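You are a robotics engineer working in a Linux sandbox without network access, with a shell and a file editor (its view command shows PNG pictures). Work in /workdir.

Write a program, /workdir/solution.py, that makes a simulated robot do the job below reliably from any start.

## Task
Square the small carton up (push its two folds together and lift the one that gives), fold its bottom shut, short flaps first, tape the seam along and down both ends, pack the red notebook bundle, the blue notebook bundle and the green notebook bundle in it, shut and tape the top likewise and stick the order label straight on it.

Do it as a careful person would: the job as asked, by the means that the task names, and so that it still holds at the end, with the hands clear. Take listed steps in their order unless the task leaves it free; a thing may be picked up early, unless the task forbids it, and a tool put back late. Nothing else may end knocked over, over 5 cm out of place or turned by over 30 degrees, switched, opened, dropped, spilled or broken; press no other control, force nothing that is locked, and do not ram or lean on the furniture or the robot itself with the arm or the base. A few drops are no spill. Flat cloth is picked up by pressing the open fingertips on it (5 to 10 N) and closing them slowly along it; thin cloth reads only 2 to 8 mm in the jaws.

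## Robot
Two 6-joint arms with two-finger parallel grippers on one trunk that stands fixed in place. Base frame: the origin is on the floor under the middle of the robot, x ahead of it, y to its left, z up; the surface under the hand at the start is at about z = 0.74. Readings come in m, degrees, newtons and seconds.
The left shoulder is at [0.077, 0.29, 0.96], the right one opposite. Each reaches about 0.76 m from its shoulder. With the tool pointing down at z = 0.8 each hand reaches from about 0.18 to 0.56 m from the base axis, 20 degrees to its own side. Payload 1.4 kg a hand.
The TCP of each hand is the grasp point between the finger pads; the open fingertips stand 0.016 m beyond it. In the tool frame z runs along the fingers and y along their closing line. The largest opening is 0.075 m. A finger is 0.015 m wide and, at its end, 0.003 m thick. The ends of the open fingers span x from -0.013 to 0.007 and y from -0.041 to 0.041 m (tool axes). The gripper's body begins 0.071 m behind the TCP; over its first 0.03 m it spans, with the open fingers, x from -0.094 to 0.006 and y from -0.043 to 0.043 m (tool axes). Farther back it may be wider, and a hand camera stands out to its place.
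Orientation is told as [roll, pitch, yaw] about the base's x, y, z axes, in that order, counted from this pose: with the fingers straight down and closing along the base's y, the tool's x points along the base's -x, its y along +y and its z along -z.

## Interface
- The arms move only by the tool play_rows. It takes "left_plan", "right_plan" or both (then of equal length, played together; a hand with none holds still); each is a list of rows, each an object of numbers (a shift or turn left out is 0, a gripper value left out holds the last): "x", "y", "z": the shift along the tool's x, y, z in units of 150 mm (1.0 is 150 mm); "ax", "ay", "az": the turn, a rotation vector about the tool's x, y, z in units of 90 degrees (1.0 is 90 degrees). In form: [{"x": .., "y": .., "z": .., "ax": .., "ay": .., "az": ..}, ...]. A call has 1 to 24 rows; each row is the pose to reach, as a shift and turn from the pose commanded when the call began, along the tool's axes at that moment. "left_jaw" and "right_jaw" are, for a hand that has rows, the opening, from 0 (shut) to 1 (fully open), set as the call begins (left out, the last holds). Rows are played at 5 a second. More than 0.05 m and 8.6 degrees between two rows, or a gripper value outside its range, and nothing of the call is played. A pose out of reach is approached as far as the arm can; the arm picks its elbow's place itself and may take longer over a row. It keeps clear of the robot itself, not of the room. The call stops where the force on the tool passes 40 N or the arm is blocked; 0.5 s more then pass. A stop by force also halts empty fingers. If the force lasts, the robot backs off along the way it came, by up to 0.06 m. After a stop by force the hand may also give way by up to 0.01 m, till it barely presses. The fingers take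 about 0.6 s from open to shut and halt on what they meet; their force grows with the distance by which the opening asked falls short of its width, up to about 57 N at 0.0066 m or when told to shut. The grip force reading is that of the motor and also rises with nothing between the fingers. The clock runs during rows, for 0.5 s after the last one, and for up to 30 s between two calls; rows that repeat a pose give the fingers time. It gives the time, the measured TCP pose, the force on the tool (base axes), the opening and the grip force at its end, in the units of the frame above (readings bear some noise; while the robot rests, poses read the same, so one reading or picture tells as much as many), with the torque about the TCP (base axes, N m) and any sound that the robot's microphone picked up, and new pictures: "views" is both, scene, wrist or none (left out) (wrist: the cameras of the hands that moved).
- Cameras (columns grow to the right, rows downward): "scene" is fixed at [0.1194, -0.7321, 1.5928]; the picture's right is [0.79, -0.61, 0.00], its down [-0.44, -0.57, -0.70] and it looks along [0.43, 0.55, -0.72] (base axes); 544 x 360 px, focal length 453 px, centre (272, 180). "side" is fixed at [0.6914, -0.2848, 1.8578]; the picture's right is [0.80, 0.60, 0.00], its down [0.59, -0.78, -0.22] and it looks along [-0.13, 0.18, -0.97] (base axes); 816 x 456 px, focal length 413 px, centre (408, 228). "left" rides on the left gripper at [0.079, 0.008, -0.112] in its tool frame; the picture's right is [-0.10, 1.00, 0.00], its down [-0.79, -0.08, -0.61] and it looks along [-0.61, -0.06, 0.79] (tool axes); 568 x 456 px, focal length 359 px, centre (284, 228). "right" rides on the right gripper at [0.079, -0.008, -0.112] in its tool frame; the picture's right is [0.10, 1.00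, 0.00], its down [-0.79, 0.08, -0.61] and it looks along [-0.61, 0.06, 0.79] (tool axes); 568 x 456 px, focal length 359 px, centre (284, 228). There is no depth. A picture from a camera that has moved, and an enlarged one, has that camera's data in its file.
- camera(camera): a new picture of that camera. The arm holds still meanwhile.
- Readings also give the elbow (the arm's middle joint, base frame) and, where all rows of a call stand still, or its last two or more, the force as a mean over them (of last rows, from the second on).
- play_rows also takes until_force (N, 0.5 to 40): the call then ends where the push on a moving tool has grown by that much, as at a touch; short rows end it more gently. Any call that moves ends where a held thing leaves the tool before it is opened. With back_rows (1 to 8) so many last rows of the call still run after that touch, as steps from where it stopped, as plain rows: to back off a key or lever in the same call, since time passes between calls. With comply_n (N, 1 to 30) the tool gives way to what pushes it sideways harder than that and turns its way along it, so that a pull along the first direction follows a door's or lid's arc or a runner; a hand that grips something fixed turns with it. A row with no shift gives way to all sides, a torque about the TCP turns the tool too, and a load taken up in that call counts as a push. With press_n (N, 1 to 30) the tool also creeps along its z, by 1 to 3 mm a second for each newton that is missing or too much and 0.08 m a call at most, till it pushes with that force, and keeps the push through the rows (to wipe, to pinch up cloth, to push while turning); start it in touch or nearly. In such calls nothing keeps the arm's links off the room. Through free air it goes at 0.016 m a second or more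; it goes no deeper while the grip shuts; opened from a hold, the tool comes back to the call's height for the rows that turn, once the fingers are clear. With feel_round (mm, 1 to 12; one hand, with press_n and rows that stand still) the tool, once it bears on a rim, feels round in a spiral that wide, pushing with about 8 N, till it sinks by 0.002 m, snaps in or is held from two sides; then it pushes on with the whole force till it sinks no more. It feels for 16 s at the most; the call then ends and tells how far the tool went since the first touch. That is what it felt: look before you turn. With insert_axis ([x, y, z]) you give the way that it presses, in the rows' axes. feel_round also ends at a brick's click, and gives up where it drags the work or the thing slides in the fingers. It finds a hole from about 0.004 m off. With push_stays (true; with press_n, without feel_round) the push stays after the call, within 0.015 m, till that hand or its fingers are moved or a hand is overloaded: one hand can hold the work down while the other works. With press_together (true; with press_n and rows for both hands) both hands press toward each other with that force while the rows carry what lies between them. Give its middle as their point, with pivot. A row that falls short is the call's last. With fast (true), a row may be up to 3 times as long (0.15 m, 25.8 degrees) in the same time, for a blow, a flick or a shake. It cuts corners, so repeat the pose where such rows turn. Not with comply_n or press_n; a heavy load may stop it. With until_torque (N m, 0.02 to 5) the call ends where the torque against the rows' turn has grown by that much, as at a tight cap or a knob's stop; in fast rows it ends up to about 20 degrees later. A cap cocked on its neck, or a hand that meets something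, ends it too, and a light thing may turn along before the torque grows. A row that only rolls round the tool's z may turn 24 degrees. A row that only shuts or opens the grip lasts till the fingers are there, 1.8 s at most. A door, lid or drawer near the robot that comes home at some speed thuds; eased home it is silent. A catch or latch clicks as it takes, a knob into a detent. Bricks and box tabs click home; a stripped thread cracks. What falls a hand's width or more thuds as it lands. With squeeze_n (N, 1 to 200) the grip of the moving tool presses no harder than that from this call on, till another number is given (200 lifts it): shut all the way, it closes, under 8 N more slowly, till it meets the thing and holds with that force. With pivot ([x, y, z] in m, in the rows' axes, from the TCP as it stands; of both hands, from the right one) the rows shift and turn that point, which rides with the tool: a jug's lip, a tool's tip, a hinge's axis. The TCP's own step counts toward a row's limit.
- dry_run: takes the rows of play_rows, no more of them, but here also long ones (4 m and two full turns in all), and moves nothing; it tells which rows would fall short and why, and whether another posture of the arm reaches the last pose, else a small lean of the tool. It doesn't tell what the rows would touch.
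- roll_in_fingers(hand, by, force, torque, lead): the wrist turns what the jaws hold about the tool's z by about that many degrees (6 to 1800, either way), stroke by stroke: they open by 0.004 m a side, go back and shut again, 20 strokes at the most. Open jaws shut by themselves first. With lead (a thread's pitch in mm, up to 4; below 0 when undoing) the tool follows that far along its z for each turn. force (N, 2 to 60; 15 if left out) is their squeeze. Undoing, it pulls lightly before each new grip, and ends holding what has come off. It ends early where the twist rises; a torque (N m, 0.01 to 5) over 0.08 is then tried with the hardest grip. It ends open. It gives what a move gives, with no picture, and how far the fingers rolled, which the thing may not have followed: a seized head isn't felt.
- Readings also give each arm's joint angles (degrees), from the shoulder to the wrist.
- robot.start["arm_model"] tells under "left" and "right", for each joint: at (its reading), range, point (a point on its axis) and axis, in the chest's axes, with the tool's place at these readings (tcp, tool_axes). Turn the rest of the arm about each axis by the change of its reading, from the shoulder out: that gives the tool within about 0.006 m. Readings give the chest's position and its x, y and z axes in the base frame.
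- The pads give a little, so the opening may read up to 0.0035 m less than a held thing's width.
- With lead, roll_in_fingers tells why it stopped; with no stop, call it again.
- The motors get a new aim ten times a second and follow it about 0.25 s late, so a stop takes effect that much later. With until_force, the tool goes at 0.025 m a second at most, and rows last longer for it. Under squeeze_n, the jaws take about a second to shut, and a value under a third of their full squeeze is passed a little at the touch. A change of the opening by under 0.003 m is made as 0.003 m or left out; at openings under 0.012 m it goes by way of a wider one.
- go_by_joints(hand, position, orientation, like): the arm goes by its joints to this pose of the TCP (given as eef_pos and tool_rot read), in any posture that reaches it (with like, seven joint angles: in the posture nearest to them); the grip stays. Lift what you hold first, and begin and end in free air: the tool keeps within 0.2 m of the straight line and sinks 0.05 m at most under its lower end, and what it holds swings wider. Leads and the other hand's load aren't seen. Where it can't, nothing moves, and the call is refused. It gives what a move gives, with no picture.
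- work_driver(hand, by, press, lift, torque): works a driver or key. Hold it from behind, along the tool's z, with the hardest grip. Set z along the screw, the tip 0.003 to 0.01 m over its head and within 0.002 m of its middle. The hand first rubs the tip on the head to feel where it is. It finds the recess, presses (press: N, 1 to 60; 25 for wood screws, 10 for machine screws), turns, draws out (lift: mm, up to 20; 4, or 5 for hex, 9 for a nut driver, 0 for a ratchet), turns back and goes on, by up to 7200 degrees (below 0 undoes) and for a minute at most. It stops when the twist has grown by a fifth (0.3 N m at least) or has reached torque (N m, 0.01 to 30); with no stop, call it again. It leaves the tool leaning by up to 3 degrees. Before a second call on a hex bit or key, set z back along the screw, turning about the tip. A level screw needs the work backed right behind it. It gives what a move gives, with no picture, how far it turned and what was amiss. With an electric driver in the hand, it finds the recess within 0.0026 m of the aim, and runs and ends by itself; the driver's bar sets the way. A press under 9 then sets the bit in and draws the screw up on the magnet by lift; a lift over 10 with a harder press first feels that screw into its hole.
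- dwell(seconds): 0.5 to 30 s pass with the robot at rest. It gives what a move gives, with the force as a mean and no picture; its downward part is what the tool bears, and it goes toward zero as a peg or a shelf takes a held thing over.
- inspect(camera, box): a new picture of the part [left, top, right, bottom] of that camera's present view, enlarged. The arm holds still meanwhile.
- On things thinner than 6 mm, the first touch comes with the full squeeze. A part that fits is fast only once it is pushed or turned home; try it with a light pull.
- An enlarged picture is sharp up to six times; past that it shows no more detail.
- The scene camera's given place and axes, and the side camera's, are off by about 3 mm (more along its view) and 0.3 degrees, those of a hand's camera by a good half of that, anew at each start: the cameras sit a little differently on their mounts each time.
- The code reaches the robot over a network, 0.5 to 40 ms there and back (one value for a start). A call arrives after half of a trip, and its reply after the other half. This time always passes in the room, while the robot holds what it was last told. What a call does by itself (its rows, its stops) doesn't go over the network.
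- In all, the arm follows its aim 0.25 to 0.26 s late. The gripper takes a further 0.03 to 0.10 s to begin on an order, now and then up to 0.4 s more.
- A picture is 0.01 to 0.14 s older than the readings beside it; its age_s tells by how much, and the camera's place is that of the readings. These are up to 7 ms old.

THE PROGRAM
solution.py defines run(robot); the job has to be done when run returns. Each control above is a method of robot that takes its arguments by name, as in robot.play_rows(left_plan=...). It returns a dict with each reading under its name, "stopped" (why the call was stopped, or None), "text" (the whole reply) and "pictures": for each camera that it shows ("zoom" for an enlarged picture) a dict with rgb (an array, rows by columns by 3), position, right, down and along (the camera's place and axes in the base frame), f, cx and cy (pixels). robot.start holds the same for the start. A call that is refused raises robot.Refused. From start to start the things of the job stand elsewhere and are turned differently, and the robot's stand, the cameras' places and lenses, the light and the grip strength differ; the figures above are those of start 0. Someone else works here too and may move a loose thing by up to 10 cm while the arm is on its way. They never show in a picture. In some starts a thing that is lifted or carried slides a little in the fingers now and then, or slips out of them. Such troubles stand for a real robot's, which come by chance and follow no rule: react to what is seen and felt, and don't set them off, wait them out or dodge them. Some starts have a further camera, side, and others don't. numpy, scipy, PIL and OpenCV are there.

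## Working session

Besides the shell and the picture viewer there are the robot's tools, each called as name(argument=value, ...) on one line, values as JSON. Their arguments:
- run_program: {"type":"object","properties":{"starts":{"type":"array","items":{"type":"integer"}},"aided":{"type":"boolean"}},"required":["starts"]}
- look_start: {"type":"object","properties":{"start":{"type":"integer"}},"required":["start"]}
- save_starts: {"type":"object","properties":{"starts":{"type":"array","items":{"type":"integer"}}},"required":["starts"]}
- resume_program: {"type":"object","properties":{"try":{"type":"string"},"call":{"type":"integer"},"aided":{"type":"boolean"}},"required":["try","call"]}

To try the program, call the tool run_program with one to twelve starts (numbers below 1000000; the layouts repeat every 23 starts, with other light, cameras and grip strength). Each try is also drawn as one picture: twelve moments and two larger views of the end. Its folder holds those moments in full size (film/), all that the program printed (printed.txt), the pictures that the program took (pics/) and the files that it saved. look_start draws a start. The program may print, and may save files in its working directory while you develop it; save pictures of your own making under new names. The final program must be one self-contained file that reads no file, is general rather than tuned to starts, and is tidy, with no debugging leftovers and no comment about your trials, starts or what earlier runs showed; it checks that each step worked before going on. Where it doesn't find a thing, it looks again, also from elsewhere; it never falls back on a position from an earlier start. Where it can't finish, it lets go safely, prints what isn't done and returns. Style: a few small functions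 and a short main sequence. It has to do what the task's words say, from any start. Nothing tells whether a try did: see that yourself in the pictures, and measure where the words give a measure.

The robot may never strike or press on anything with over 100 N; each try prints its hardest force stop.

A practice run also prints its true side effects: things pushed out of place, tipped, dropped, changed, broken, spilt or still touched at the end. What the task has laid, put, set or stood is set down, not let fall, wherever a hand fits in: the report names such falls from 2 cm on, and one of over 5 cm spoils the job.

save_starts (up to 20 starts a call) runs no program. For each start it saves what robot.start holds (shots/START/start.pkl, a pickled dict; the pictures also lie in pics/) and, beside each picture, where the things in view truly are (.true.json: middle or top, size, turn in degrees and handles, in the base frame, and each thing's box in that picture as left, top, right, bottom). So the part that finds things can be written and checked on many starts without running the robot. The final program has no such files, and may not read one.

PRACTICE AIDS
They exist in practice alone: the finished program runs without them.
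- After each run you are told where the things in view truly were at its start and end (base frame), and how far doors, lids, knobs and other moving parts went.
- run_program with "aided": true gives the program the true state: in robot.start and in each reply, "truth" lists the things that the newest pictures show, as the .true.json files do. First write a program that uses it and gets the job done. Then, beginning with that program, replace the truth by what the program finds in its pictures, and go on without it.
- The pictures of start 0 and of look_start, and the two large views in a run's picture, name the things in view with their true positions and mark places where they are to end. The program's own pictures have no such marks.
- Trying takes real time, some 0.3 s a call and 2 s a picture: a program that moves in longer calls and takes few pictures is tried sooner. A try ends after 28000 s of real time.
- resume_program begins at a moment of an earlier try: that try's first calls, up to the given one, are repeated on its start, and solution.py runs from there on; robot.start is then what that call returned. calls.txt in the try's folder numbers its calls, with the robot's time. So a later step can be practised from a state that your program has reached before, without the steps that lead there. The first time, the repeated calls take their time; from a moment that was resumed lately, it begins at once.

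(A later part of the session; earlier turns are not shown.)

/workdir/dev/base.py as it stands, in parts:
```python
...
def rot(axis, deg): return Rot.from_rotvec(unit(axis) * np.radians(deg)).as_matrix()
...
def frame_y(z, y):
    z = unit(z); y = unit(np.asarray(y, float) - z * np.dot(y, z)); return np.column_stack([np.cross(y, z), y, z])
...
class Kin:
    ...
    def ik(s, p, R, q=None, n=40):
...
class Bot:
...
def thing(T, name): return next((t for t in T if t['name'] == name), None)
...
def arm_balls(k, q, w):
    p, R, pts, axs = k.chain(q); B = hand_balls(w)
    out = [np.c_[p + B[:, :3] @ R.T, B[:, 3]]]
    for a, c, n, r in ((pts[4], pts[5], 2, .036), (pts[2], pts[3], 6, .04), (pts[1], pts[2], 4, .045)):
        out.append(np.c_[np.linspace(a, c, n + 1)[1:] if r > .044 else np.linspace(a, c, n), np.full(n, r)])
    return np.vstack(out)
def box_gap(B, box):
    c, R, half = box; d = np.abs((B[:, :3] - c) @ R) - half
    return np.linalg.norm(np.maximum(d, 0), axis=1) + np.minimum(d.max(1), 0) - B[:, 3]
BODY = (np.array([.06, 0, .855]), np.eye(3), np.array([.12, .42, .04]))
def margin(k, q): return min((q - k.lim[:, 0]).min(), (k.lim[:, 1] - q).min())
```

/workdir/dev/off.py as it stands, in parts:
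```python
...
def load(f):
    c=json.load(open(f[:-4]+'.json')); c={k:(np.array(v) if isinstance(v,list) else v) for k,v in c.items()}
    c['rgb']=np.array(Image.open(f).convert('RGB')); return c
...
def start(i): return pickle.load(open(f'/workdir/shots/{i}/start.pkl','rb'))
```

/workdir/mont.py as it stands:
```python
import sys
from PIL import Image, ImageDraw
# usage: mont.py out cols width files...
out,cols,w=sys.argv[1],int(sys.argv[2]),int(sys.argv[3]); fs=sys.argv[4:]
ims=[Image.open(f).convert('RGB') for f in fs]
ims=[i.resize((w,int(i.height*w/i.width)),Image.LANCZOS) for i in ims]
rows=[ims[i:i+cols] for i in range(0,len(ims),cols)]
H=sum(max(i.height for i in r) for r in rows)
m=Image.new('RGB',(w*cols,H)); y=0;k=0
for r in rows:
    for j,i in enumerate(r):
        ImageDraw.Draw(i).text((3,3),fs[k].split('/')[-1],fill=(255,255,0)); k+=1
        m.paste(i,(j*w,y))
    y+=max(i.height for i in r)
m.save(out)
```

View /tmp/m.png

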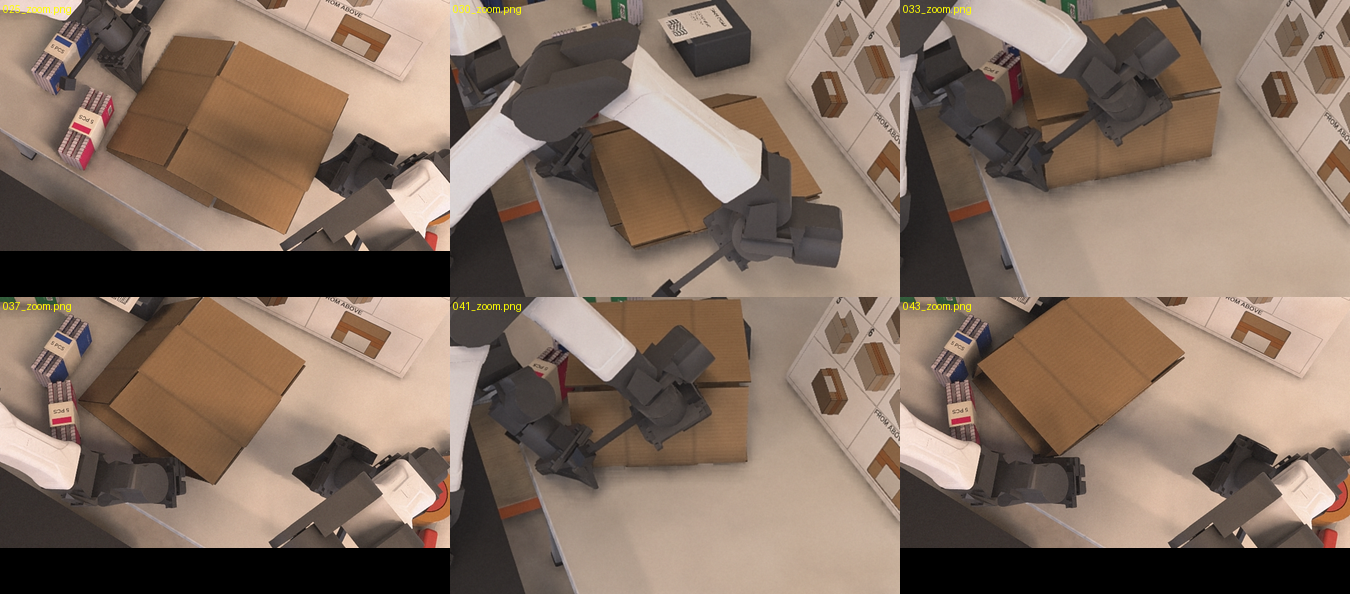

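```bash
cd /workdir
cat >> dev/base.py <<'E'
def gun_grasp(s, tau, a=-0.205, deep=0.005):
    """tool pose in the gun frame (a,b,n)"""
    z = np.array([np.sin(np.radians(tau)), 0, -np.cos(np.radians(tau))]); return np.array([a, 0.0435, 0]) + deep * z, frame_y(z, s * Y)
def gun_pose(P, d, lean):
    """roller at P, travelling along d, handle leaning ahead by lean"""
    c, s = np.cos(np.radians(lean)), np.sin(np.radians(lean)); a = -Z * c - d * s; b = -d * c + Z * s
    return np.asarray(P, float), np.column_stack([a, b, np.cross(a, b)])
def mul(A, B): return A[0] + A[1] @ B[0], A[1] @ B[1]
def inv(A): return -A[1].T @ A[0], A[1].T
def ik_any(k, p, R):
    best = None
    for q4, q5, q6 in ((30, 90, 0), (0, 90, 90), (0, 90, -90), (30, 30, 60), (30, 150, -60), (30, 30, -60), (30, 150, 60)):
        q, e = k.ik(p, R, [0, 30, 90, q4, q5, q6])
        if best is None or e < best[1]: best = (q, e)
        if e < 1e-3: break
    return best
E
cat > /tmp/a.py <<'E'
import sys; sys.path.insert(0,'/workdir/dev')
from off import *
k=Kin(start(2),'right')
for s in (1,-1):
  for tau in (0,25,45):
    g=gun_grasp(s,tau); res=[]
    for hx,hy,yaw in ((.40,-.59,10),(.40,-.59,-15),(.40,-.59,35),(.38,-.72,-5),(.45,-.5,10),(.5,-.62,15)):
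        Rg=rot(Z,yaw); G=(np.array([hx,hy,.769])-Rg@np.array([-.205,.0435,0]),Rg); q,e=ik_any(k,*mul(G,g)); res.append(int(margin(k,q)) if e<1e-3 else -1)
    print('flip',s,'tau',tau,'pick',res)
    for C in ((.42,-.12),(.45,-.25)):
      out=[]
      for psi in range(-180,180,15):
        d=rot(Z,psi)@X; m=99; cl=9
        for top in (.93,.855):
            for u,z,lean in ((-.125,-.05,0),(-.11,.012,10),(0,.012,25),(.11,.012,50),(.125,-.05,58)):
                q,e=ik_any(k,*mul(gun_pose(np.r_[C,top+z]+u*d,d,lean),g))
                m=min(m,margin(k,q) if e<1e-3 else -1)
                if m<0: break
                cl=min(cl,box_gap(arm_balls(k,q,.02)[:-4],BODY).min())
            if m<0: break
        if m>0: out.append((psi,int(m),int(cl*100)))
      print('   ',C,out)
E
time python3 /tmp/a.py
```

```text
flip 1 tau 0 pick [34, 31, 37, -1, 34, -1]
    (0.42, -0.12) []
    (0.45, -0.25) []
flip 1 tau 25 pick [62, 72, 40, 47, 69, 41]
    (0.42, -0.12) []
    (0.45, -0.25) []
flip 1 tau 45 pick [50, 53, 33, 52, 55, 50]
    (0.42, -0.12) []
    (0.45, -0.25) []
flip -1 tau 0 pick [-1, -1, 19, -1, -1, -1]
    (0.42, -0.12) [(75, 8, 6), (90, 12, 5), (105, 22, 3), (120, 18, 1), (135, 7, 0)]
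    (0.45, -0.25) [(60, 7, 6), (75, 13, 9), (90, 24, 6), (105, 14, 3), (120, 3, 3)]
flip -1 tau 25 pick [-1, -1, 27, -1, -1, -1]
    (0.42, -0.12) [(105, 13, 3), (120, 19, 2), (135, 26, 2), (150, 22, 2)]
    (0.45, -0.25) [(90, 14, 11), (105, 20, 5), (120, 26, 2), (135, 16, 2)]
flip -1 tau 45 pick [-1, -1, 34, -1, -1, -1]
    (0.42, -0.12) [(135, 20, 4)]
    (0.45, -0.25) [(105, 5, 6), (120, 18, 4)]
real	0m12.281s
user	0m12.359s
sys	0m0.064s
```

```bash
cd /workdir; cat dev/base.py; ls runs
```

```text
import numpy as np, cv2, json, time
from scipy.spatial.transform import Rotation as Rot
np.set_printoptions(precision=4, suppress=True, linewidth=160)
DOWN = np.diag([-1.0, 1.0, -1.0])
def rpy(r, p, y): return Rot.from_euler('xyz', [r, p, y], degrees=True).as_matrix() @ DOWN
def to_rpy(R): return Rot.from_matrix(R @ DOWN.T).as_euler('xyz', degrees=True)
def row(p0, R0, p, R):
    d = R0.T @ (np.asarray(p) - p0) / 0.15
    a = Rot.from_matrix(R0.T @ R).as_rotvec(degrees=True) / 90
    return dict(zip(('x', 'y', 'z', 'ax', 'ay', 'az'), map(float, (*d, *a))))
def unit(v): v = np.asarray(v, float); return v / np.linalg.norm(v)
def rot(axis, deg): return Rot.from_rotvec(unit(axis) * np.radians(deg)).as_matrix()
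X, Y, Z = np.eye(3)
def frame(z, x):
    z = unit(z); x = unit(np.asarray(x, float) - z * np.dot(x, z)); return np.column_stack([x, np.cross(z, x), z])
def frame_y(z, y):
    z = unit(z); y = unit(np.asarray(y, float) - z * np.dot(y, z)); return np.column_stack([np.cross(y, z), y, z])
J = [0, 1, 3, 4, 5, 6]
def skew(a): return np.array([[0, -a[2], a[1]], [a[2], 0, -a[0]], [-a[1], a[0], 0]])
class Kin:
    def __init__(s, start, hand):
        m = start['arm_model'][hand]; c = np.array(start['chest position'])
        s.q0 = np.array(m['at'])[J]; s.lim = np.array(m['range'])[J]
        s.pt = np.array(m['point'])[J] + c; s.ax = np.array([unit(a) for a in np.array(m['axis'])[J]])
        s.p0 = np.array(m['tcp']) + c; s.R0 = Rot.from_matrix(np.transpose(m['tool_axes'])).as_matrix()
        s.K = [skew(a) for a in s.ax]; s.K2 = [k @ k for k in s.K]
    def chain(s, q):
        R = np.eye(3); t = np.zeros(3); pts = []; axs = []
        for i, a in enumerate(np.radians(np.asarray(q) - s.q0)):
            pts.append(R @ s.pt[i] + t); axs.append(R @ s.ax[i])
            Ri = np.eye(3) + np.sin(a) * s.K[i] + (1 - np.cos(a)) * s.K2[i]
            t = t + R @ (s.pt[i] - Ri @ s.pt[i]); R = R @ Ri
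        return R @ s.p0 + t, R @ s.R0, np.array(pts), np.array(axs)
    def fk(s, q): return s.chain(q)[:2]
    def ik(s, p, R, q=None, n=40):
        q = np.array(s.q0 if q is None else q, float)
        for _ in range(n):
            pc, Rc, pts, axs = s.chain(q)
            e = np.r_[p - pc, 0.2 * Rot.from_matrix(R @ Rc.T).as_rotvec()]
            if np.linalg.norm(e) < 1e-4: break
            Jm = np.vstack([np.cross(axs, pc - pts).T, 0.2 * axs.T])
            dq = np.degrees(np.linalg.solve(Jm.T @ Jm + 1e-4 * np.eye(6), Jm.T @ e))
            q = np.clip(q + dq * min(1, 25 / np.abs(dq).max()), s.lim[:, 0], s.lim[:, 1])
        return q, np.linalg.norm(e)
def project(c, P):
    d = np.asarray(P) - c['position']; w = d @ c['along']
    return np.stack([c['cx'] + c['f'] * (d @ c['right']) / w, c['cy'] + c['f'] * (d @ c['down']) / w], -1)
def ray(c, uv):
    uv = np.asarray(uv, float)
    return np.asarray(c['along']) + (uv[..., :1] - c['cx']) / c['f'] * np.asarray(c['right']) + (uv[..., 1:] - c['cy']) / c['f'] * np.asarray(c['down'])
def on_plane(c, uv, z):
    d = ray(c, uv); return np.asarray(c['position']) + d * ((z - c['position'][2]) / d[..., 2:])
def slerp(Ra, Rb, t): return Ra @ Rot.from_rotvec(Rot.from_matrix(Ra.T @ Rb).as_rotvec() * t).as_matrix()
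def angle(Ra, Rb): return np.degrees(Rot.from_matrix(Ra.T @ Rb).magnitude())
HANDS = ('left', 'right')
class Bot:
    def __init__(s, robot):
        s.r = robot; s.last = robot.start
        s.cmd = {h: s.pose(h) for h in HANDS}
        s.cams = {}; s.log = []
        import pickle
        st = robot.start if 'arm_model' in robot.start else pickle.load(open('/workdir/shots/2/start.pkl', 'rb'))
        s.kin = {h: Kin(st, h) for h in HANDS}; s.truth = robot.start.get('truth')
    def pose(s, h): return np.array(s.last[h + '_eef_pos']), rpy(*s.last[h + '_tool_rot'])
    def q(s, h): return np.array(s.last[h + '_joint angles'])[J]
    def force(s, h): return np.array(s.last[h + '_force'])
    def took(s, r):
        s.last = r
        import pickle; pickle.dump({k: v for k, v in r.items() if k != 'pictures'}, open('last.pkl' if not hasattr(s.r, 'rep') or not callable(getattr(type(s.r), 'rep', None)) else '/tmp/x.pkl', 'wb'))
        for k in r:
            if not (k in ('stopped', 'text', 'time', 'truth', 'pictures') or k.startswith(('left_', 'right_', 'chest')) or 'joints allow' in k or 'stops so far' in k or 'stopped in' in k): print('  NOTE', k, r[k])
        if r['stopped']: print('  STOPPED', r['stopped'])
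    def jump(s, h, p, R, like=None):
        kw = {} if like is None else {'like': [float(v) for v in np.insert(like, 2, 0)]}
        s.took(s.r.go_by_joints(hand=h, position=[float(v) for v in p], orientation=[float(v) for v in to_rpy(R)], **kw))
        s.cmd[h] = s.pose(h) if s.last['stopped'] else (np.array(p, float), R)
    def move(s, left=None, right=None, step=0.03, turn=8.0, hold=0, **kw):
        """left/right: pose or list of poses (equal length)"""
        ways = {h: (w if isinstance(w, list) else [w]) for h, w in zip(HANDS, (left, right)) if w is not None}
        rows = {h: [] for h in ways}; at = dict(s.cmd)
        for k in range(len(next(iter(ways.values())))):
            n = max(max(np.linalg.norm(w[k][0] - at[h][0]) / step, angle(w[k][1], at[h][1]) / turn) for h, w in ways.items())
            n = max(1, int(np.ceil(n - 1e-6)))
            for h, w in ways.items():
                rows[h] += [(at[h][0] + (w[k][0] - at[h][0]) * i / n, slerp(at[h][1], w[k][1], i / n)) for i in range(1, n + 1)]
                at[h] = rows[h][-1]
        for h in rows: rows[h] += [rows[h][-1]] * hold
        N = len(rows[h])
        for h in rows:
            q = s.q(h)
            for w in rows[h]:
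                q, e = s.kin[h].ik(*w, q)
                if e > 0.002: raise RuntimeError('unreachable %s %s %s q=%s e=%.3f' % (h, w[0], to_rpy(w[1]).round(), q.round(), e))
        for i in range(0, N, 24):
            s.took(s.r.play_rows(**{h + '_plan': [row(*s.cmd[h], *w) for w in rows[h][i:i + 24]] for h in rows}, **kw))
            for h in rows: s.cmd[h] = s.pose(h) if s.last['stopped'] else rows[h][i:i + 24][-1]
            if s.last['stopped']: return False
            for h in rows: s.log.append((h, s.cmd[h], s.pose(h), s.q(h), s.force(h), s.last[h + '_wrist_torque']))
        return True
    def jaw(s, h, width, **kw):
        return s.move(**{h: s.cmd[h], h + '_jaw': float(np.clip(width / 0.075, 0, 1))}, **kw)
    def settle(s, n=2, **goal):
        for _ in range(n):
            new = {}
            for h, (p, R) in goal.items():
                pm, Rm = s.pose(h)
                if np.linalg.norm(p - pm) > 0.0012 or angle(R, Rm) > 1: new[h] = (s.cmd[h][0] + (p - pm) * 0.8, slerp(np.eye(3), R @ Rm.T, .8) @ s.cmd[h][1])
            if not new: return
            s.move(**new)
    def loaded(s, h, pose, F, tool=(0, 0, 0.014)):
        k = s.kin[h]; q = k.ik(*pose, s.q(h))[0]; p, R, pts, axs = k.chain(q)
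        return k.fk(q + np.degrees(np.cross(axs, p + R @ np.asarray(tool) - pts) @ np.asarray(F, float) / np.array([50, 70, 70, 12, 9, 9])))
    def zoom(s, cam, P, rad):
        if cam not in s.cams: s.cams[cam] = s.r.start.get('pictures', {}).get(cam) or s.r.camera(camera=cam)['pictures'][cam]
        c = s.cams[cam]; u, v = project(c, P); k = c['f'] * rad / ((np.asarray(P) - c['position']) @ c['along']); H, W = c['rgb'].shape[:2]
        r = s.r.inspect(camera=cam, box=[int(max(0, u - k)), int(max(0, v - k)), int(min(W, u + k)), int(min(H, v + k))])
        s.truth = r.get('truth'); return r['pictures']['zoom']
    def state(s, tag='', hands=HANDS):
        for h in hands:
            p, R = s.pose(h)
            print(tag, h[0], 'p', p.round(3), 'err', ((p - s.cmd[h][0]) * 1000).round(0), '%.1fd' % angle(R, s.cmd[h][1]), 'F', s.force(h).round(0), 'q', s.q(h).round(0), 'w', s.last[h + '_width'])
def thing(T, name): return next((t for t in T if t['name'] == name), None)
def hinges(T): return ' '.join(''.join(w[0] if w != 'back' else 'k' for w in t['name'].split()[2:]) + '=%d' % t['now'] for t in sorted(T, key=lambda t: t['name']) if 'now' in t)
def at(P, R, tool=(0, 0, 0.014)): return (np.asarray(P, float) - R @ np.asarray(tool, float), R)
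def up(pose, d): return (pose[0] + (np.asarray(d) if np.ndim(d) else d * Z), pose[1])
def look(b, tag='', P=(0.43, -0.2, 0.82), rad=0.22, cam='scene'):
    c = b.zoom(cam, P, rad)
    if b.truth:
        t = thing(b.truth, 'small carton'); print(tag, 't=%.0f' % b.last['time'], hinges(b.truth), t and (t['centre'], t['yaw'], t['tilt']))
    return c
def hand_balls(w):
    B = []
    for s in (-1, 1):
        for x, z, r in ((0, .011, .003), (-.002, .002, .004), (.001, -.012, .005), (-.016, -.012, .005), (-.002, -.03, .008), (-.03, -.03, .008), (-.004, -.055, .011), (-.04, -.05, .011), (-.06, -.056, .011), (-.083, -.064, .011)):
            B.append((x, s * (w / 2 + r * .8), z, r))
        for x in (-.008, -.044, -.08): B.append((x, s * .028, -.083, .015))
    B += [(-.044, 0, -.11, .03), (-.044, 0, -.14, .03), (-.08, 0, -.105, .015), (.01, 0, -.124, .007), (.035, 0, -.124, .007), (.06, 0, -.124, .007), (.088, 0, -.124, .019)]
    return np.array(B)
def arm_balls(k, q, w):
    p, R, pts, axs = k.chain(q); B = hand_balls(w)
    out = [np.c_[p + B[:, :3] @ R.T, B[:, 3]]]
    for a, c, n, r in ((pts[4], pts[5], 2, .036), (pts[2], pts[3], 6, .04), (pts[1], pts[2], 4, .045)):
        out.append(np.c_[np.linspace(a, c, n + 1)[1:] if r > .044 else np.linspace(a, c, n), np.full(n, r)])
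    return np.vstack(out)
def box_gap(B, box):
    c, R, half = box; d = np.abs((B[:, :3] - c) @ R) - half
    return np.linalg.norm(np.maximum(d, 0), axis=1) + np.minimum(d.max(1), 0) - B[:, 3]
BODY = (np.array([.06, 0, .855]), np.eye(3), np.array([.12, .42, .04]))
def margin(k, q): return min((q - k.lim[:, 0]).min(), (k.lim[:, 1] - q).min())
def gun_grasp(s, tau, a=-0.205, deep=0.005):
    """tool pose in the gun frame (a,b,n)"""
    z = np.array([np.sin(np.radians(tau)), 0, -np.cos(np.radians(tau))]); return np.array([a, 0.0435, 0]) + deep * z, frame_y(z, s * Y)
def gun_pose(P, d, lean):
    """roller at P, travelling along d, handle leaning ahead by lean"""
    c, s = np.cos(np.radians(lean)), np.sin(np.radians(lean)); a = -Z * c - d * s; b = -d * c + Z * s
    return np.asarray(P, float), np.column_stack([a, b, np.cross(a, b)])
def mul(A, B): return A[0] + A[1] @ B[0], A[1] @ B[1]
def inv(A): return -A[1].T @ A[0], A[1].T
def ik_any(k, p, R):
    best = None
    for q4, q5, q6 in ((30, 90, 0), (0, 90, 90), (0, 90, -90), (30, 30, 60), (30, 150, -60), (30, 30, -60), (30, 150, 60)):
        q, e = k.ik(p, R, [0, 30, 90, q4, q5, q6])
        if best is None or e < best[1]: best = (q, e)
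        if e < 1e-3: break
    return best
003_start9
004_start9
005_start2
006_start2
007_start2
008_start2
009_start2
010_start2
011_start2
012_start2
013_start2
014_start2
015_start2
016_start2
017_start2
```

View /workdir/start0/pics/000_scene.png

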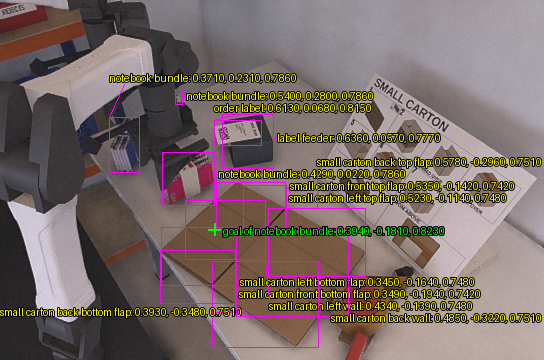

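```bash
cd /workdir; cat dev/off.py; cat dev/fake.py; cat last.sh; ls runs/003_start9 runs/003_start9/pics runs/014_start2; cat runs/014_start2/calls.txt | cut -c1-200; cat shots/2/pics/000_side.true.json | head -c 5000
```

```text
import sys; sys.path.insert(0,'/workdir/dev')
from base import *
from PIL import Image
import glob, pickle, os
def load(f):
    c=json.load(open(f[:-4]+'.json')); c={k:(np.array(v) if isinstance(v,list) else v) for k,v in c.items()}
    c['rgb']=np.array(Image.open(f).convert('RGB')); return c
def rectify(c,o,ex,ey,xr,yr,res=0.0004,grid=0.02):
    xs=np.arange(*xr,res); ys=np.arange(*yr,res)
    P=np.asarray(o)+xs[None,:,None]*ex+ys[:,None,None]*ey
    uv=project(c,P).astype(np.float32); im=cv2.remap(c['rgb'],uv[...,0],uv[...,1],cv2.INTER_CUBIC)
    if grid:
        ov=im.copy()
        for g in np.arange(np.ceil(xr[0]/grid),xr[1]/grid):
            i=int(round((g*grid-xr[0])/res)); cv2.line(ov,(i,0),(i,len(ys)),(0,255,255) if g else (255,0,0),1); cv2.putText(im,'%d'%round(g*grid*1000),(i-8,12),0,0.35,(0,0,255)); cv2.putText(ov,'%d'%round(g*grid*1000),(i-8,12),0,0.35,(0,0,255))
        for g in np.arange(np.ceil(yr[0]/grid),yr[1]/grid):
            i=int(round((g*grid-yr[0])/res)); cv2.line(ov,(0,i),(len(xs),i),(0,255,255) if g else (255,0,0),1); cv2.putText(im,'%d'%round(g*grid*1000),(0,i),0,0.35,(0,0,255)); cv2.putText(ov,'%d'%round(g*grid*1000),(0,i),0,0.35,(0,0,255))
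        im=cv2.addWeighted(im,0.6,ov,0.4,0)
    return im
def show(ims,cols=3,out='/tmp/m.png'):
    h=max(i.shape[0] for i in ims); w=max(i.shape[1] for i in ims); cols=min(cols,len(ims))
    m=np.zeros((h*((len(ims)+cols-1)//cols),w*cols,3),np.uint8)
    for k,i in enumerate(ims): m[k//cols*h:k//cols*h+i.shape[0],k%cols*w:k%cols*w+i.shape[1]]=i if i.ndim==3 else i[...,None]
    Image.fromarray(m).save(out)
def start(i): return pickle.load(open(f'/workdir/shots/{i}/start.pkl','rb'))
"""kinematic stand-in: python3 dev/fake.py [start]"""
import sys,runpy; sys.path.insert(0,'/workdir/dev')
from off import *
class Fake:
    class Refused(Exception): pass
    def __init__(s,i):
        s.start=start(i); T={}
        for f in glob.glob(f'/workdir/shots/{i}/pics/*.true.json'):
            for t in json.load(open(f))['things']: T[(t['name'],str(t.get('centre')))]=t
        s.start['truth']=list(T.values())
        s.k={h:Kin(s.start,h) for h in HANDS}; s.q={h:s.k[h].q0 for h in HANDS}; s.c={h:s.k[h].fk(s.q[h]) for h in HANDS}; s.w={h:0.075 for h in HANDS}
        if os.environ.get('FROM'):
            r=pickle.load(open(glob.glob('/workdir/runs/'+os.environ['FROM']+'*/**/last.pkl',recursive=True)[0],'rb')); s.start.update(r)
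            s.q={h:np.array(r[h+'_joint angles'])[J] for h in HANDS}; s.c={h:(np.array(r[h+'_eef_pos']),rpy(*r[h+'_tool_rot'])) for h in HANDS}
    def rep(s):
        r={k:v for k,v in s.start.items() if k!='arm_model'}
        for h in HANDS:
            r[h+'_eef_pos']=list(s.c[h][0]); r[h+'_tool_rot']=list(to_rpy(s.c[h][1])); r[h+'_joint angles']=list(np.insert(s.q[h],2,0)); r[h+'_width']=s.w[h]
        r['pictures']=dict(r['pictures'],zoom=r['pictures']['scene'])
        return r
    def play_rows(s,**kw):
        for h in HANDS:
            p0,R0=s.c[h]
            if h+'_jaw' in kw: s.w[h]=kw[h+'_jaw']*0.075
            for w in kw.get(h+'_plan',[]):
                p=p0+R0@np.array([w.get(k,0) for k in 'xyz'])*0.15; R=R0@Rot.from_rotvec([w.get('a'+k,0)*np.pi/2 for k in 'xyz']).as_matrix()
                s.q[h],e=s.k[h].ik(p,R,s.q[h]); s.c[h]=(p,R)
                assert e<0.002,(h,p,s.q[h],e)
        return s.rep()
    def go_by_joints(s,hand,position,orientation,like=None):
        p,R=np.array(position),rpy(*orientation); s.q[hand],e=s.k[hand].ik(p,R,s.q[hand] if like is None else np.array(like)[J],100); s.c[hand]=(p,R)
        assert e<0.002,(hand,p,s.q[hand],e); return s.rep()
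    def camera(s,**k): return s.rep()
    inspect=dwell=dry_run=camera
if __name__=='__main__':
    import io,contextlib,traceback
    try:
        with contextlib.redirect_stdout(io.StringIO()) if len(sys.argv)<3 else contextlib.nullcontext(): runpy.run_path('/workdir/solution.py')['run'](Fake(int(sys.argv[1]) if len(sys.argv)>1 else 2))
        print('fake ok')
    except Exception as e:
        print('FAKE FAIL',e,[(f.lineno,f.line[:70]) for f in traceback.extract_tb(e.__traceback__) if 'solution' in f.filename][:2])
#!/bin/bash
# montage of the last run's pictures: last.sh cols width [pattern]
d=$(ls -d runs/* | sort -V | tail -1); python3 mont.py 2>/dev/null /tmp/m.png ${1:-3} ${2:-544} $(ls $d/pics/*.png | sort -V | grep -v '/000_' | grep -E "${3:-.}")
runs/003_start9:
calls.txt
film
film.png
pics
printed.txt
solution.py

runs/003_start9/pics:
000_left.json
000_left.png
000_right.json
000_right.png
000_scene.json
000_scene.png
000_side.json
000_side.png
001_zoom.json
001_zoom.png
002_zoom.json
002_zoom.png
003_zoom.json
003_zoom.png
004_zoom.json
004_zoom.png
005_zoom.json
005_zoom.png
006_zoom.json
006_zoom.png
007_zoom.json
007_zoom.png

runs/014_start2:
calls.txt
film
film.png
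pics
printed.txt
solution.py
1 3.6 s play_rows
2 4.9 s play_rows
3 6.3 s play_rows
4 6.3 s inspect
5 7.4 s play_rows
6 8.2 s play_rows
7 9.9 s play_rows
8 11.2 s play_rows
9 12.8 s play_rows
10 13.9 s play_rows
11 15.3 s play_rows
12 16.6 s play_rows
13 16.6 s inspect
14 19.8 s play_rows
15 19.8 s inspect
16 22.6 s play_rows
17 22.6 s inspect
18 25.7 s play_rows
19 25.8 s inspect
{"time_s": 0.0, "things": [{"name": "small carton", "centre": [0.435, -0.145, 0.742], "size": [0.22, 0.111, 0.004], "yaw": -90.0, "tilt": 0, "foot_top_z": [0.74, 0.743]}, {"name": "notebook bundle", "centre": [0.307, 0.012, 0.786], "size": [0.044, 0.127, 0.093], "yaw": 97.0, "tilt": 0, "foot_top_z": [0.74, 0.833], "box": [303, 292, 347, 343]}, {"name": "small carton inside", "top": [0.385, -0.145, 0.823], "size": [0.208, 0.148], "yaw": -90.0}, {"name": "notebook bundle", "centre": [0.405, 0.132, 0.786], "size": [0.044, 0.127, 0.093], "yaw": -90.0, "tilt": 0, "foot_top_z": [0.74, 0.833], "box": [276, 183, 323, 264]}, {"name": "notebook bundle", "centre": [0.492, 0.283, 0.786], "size": [0.044, 0.127, 0.093], "yaw": 27.0, "tilt": 0, "foot_top_z": [0.74, 0.833], "box": [262, 131, 307, 174]}, {"name": "order label", "centre": [0.59, 0.1, 0.815], "size": [0.076, 0.114, 0.0], "yaw": -90.0, "tilt": 0, "foot_top_z": [0.814, 0.816], "box": [346, 119, 409, 181]}, {"name": "small carton left bottom flap", "centre": [0.343, -0.115, 0.748], "handles": [[0.31, -0.141, 0.749]], "moves": "turns", "axis": [0.0, -1.0, 0.03], "pivot": [0.383, -0.115, 0.748], "now": 0.0, "shut_open": [90.0, 0.0], "box": [400, 300, 457, 366]}, {"name": "small carton front bottom flap", "centre": [0.339, -0.145, 0.742], "handles": [[0.306, -0.109, 0.742]], "moves": "turns", "axis": [0.0, 1.0, 0.0], "pivot": [0.379, -0.145, 0.742], "now":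 0.0, "shut_open": [90.0, 0.0], "box": [411, 330, 464, 387]}, {"name": "small carton left wall", "centre": [0.435, -0.115, 0.748], "moves": "turns", "axis": [-1.0, 0.0, 0.0], "pivot": [0.435, -0.195, 0.749], "now": 2.0, "shut_open": [90.0, 0.0], "box": [393, 240, 485, 328]}, {"name": "small carton back bottom flap", "centre": [0.339, -0.305, 0.751], "handles": [[0.306, -0.341, 0.751]], "moves": "turns", "axis": [0.0, -1.0, 0.0], "pivot": [0.379, -0.305, 0.751], "now": 0.0, "shut_open": [90.0, 0.0], "box": [437, 331, 570, 436]}, {"name": "small carton left top flap", "centre": [0.527, -0.115, 0.748], "handles": [[0.56, -0.115, 0.748]], "moves": "turns", "axis": [0.0, 1.0, -0.03], "pivot": [0.487, -0.115, 0.748], "now": 0.0, "shut_open": [90.0, 0.0], "box": [411, 207, 504, 278]}, {"name": "small carton right bottom flap", "centre": [0.343, -0.335, 0.745], "handles": [[0.31, -0.309, 0.744]], "moves": "turns", "axis": [0.0, 1.0, -0.03], "pivot": [0.383, -0.335, 0.745], "now": -0.0, "shut_open": [90.0, 0.0]}, {"name": "small carton back wall", "centre": [0.435, -0.305, 0.751], "moves": "turns", "axis": [-1.0, 0.0, 0.0], "pivot": [0.435, -0.415, 0.749], "now": 178.0, "shut_open": [90.0, 0.0], "box": [457, 278, 599, 395]}, {"name": "small carton front top flap", "centre": [0.531, -0.145, 0.742], "handles": [[0.564, -0.145, 0.742]], "moves": "turns", "axis": [0.0, -1.0, 0.0], "pivot": [0.491, -0.145, 0.742], "now": 0.0, "shut_open": [90.0, 0.0], "box": [433, 207, 507, 278]}, {"name": "label feeder", "centre": [0.616, 0.1, 0.777], "size": [0.12, 0.118, 0.075], "yaw": -90.0, "tilt": 0, "foot_top_z": [0.74, 0.815], "box": [343, 105, 425, 191]}, {"name": "small carton right wall", "centre": [0.435, -0.335, 0.745], "moves": "turns", "axis": [-1.0, 0.0, 0.0], "pivot": [0.435, -0.255,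 0.743], "now": 2.0, "shut_open": [90.0, 0.0]}]}
```

View /workdir/shots/2/pics/000_side.png

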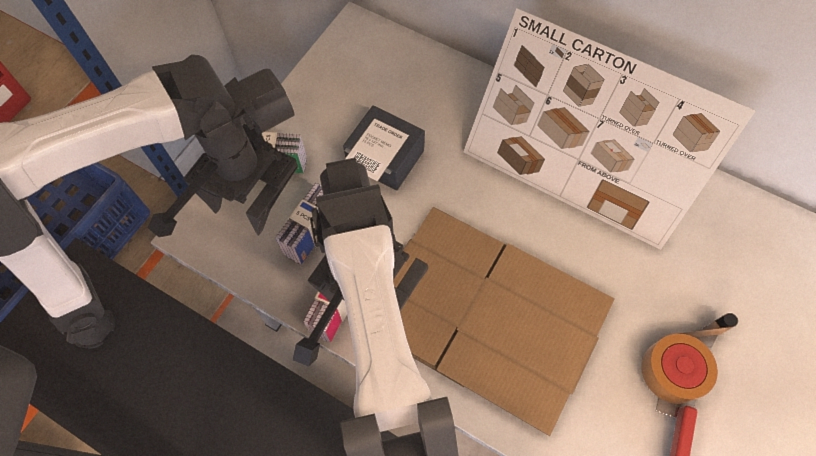

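```bash
cd /workdir; ls runs/004_start9/pics/*.png runs/005_start2/pics/*.png runs/01[5-7]*/pics/*.png | grep -v 000_; python3 - <<'E'
import sys; sys.path.insert(0,'dev')
from off import *
k=Kin(start(2),'right'); print(k.lim, k.pt, k.ax)
for i in range(23):
    T=[t for f in glob.glob(f'shots/{i}/pics/*.true.json') for t in json.load(open(f))['things']]
    g=thing(T,'red tape gun'); c=thing(T,'small carton')
    if g:
        h=np.array(g['handles'][0]); az=np.degrees(np.arctan2(h[1]+.3,h[0]-.06))
        print(i,g['centre'],g['yaw'],h,'az %.0f rel %.0f r %.2f'%(az,g['yaw']-az,np.hypot(h[0]-.06,h[1]+.3)), c['centre'][:2],c['yaw'])
    else: print(i,None, c['centre'][:2],c['yaw'])
E
python3 mont.py /tmp/m.png 3 544 $(ls runs/004_start9/pics/*.png | grep -v 000_ | head -9)
```

```text
runs/004_start9/pics/005_right.png
runs/004_start9/pics/007_right.png
runs/004_start9/pics/008_right.png
runs/004_start9/pics/012_zoom.png
runs/004_start9/pics/013_zoom.png
runs/004_start9/pics/014_zoom.png
runs/005_start2/pics/005_zoom.png
runs/005_start2/pics/008_zoom.png
runs/005_start2/pics/012_zoom.png
runs/005_start2/pics/014_zoom.png
runs/005_start2/pics/020_zoom.png
runs/005_start2/pics/022_zoom.png
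runs/005_start2/pics/025_right.png
runs/015_start2/pics/024_zoom.png
runs/015_start2/pics/026_side.png
runs/015_start2/pics/027_zoom.png
runs/016_start2/pics/025_zoom.png
runs/016_start2/pics/030_scene.png
runs/016_start2/pics/031_zoom.png
runs/016_start2/pics/033_zoom.png
runs/016_start2/pics/036_side.png
runs/016_start2/pics/037_zoom.png
runs/016_start2/pics/041_zoom.png
runs/016_start2/pics/043_zoom.png
runs/017_start2/pics/025_zoom.png
runs/017_start2/pics/029_scene.png
runs/017_start2/pics/030_zoom.png
runs/017_start2/pics/033_zoom.png
runs/017_start2/pics/036_side.png
runs/017_start2/pics/037_zoom.png
runs/017_start2/pics/041_zoom.png
runs/017_start2/pics/043_zoom.png
[[-148.  173.]
 [ -88.  118.]
 [   2.  175.]
 [ -88.   88.]
 [   2.  178.]
 [-118.  118.]] [[ 0.06   -0.3     0.919 ]
 [ 0.0749 -0.2867  0.9599]
 [ 0.1158 -0.2505  1.2182]
 [ 0.3038 -0.0838  1.2411]
 [ 0.3335 -0.0576  1.1672]
 [ 0.3041 -0.0838  1.1318]] [[ 0.      0.      1.    ]
 [-0.6634  0.7483  0.    ]
 [-0.6634  0.7483  0.    ]
 [-0.6634  0.7483  0.    ]
 [-0.7483 -0.6634 -0.0019]
 [ 0.0047 -0.0024 -1.    ]]
0 None [0.442, -0.168] -74.0Traceback (most recent call last):
  File "<stdin>", line 10, in <module>
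TypeError: 'NoneType' object is not subscriptable
```

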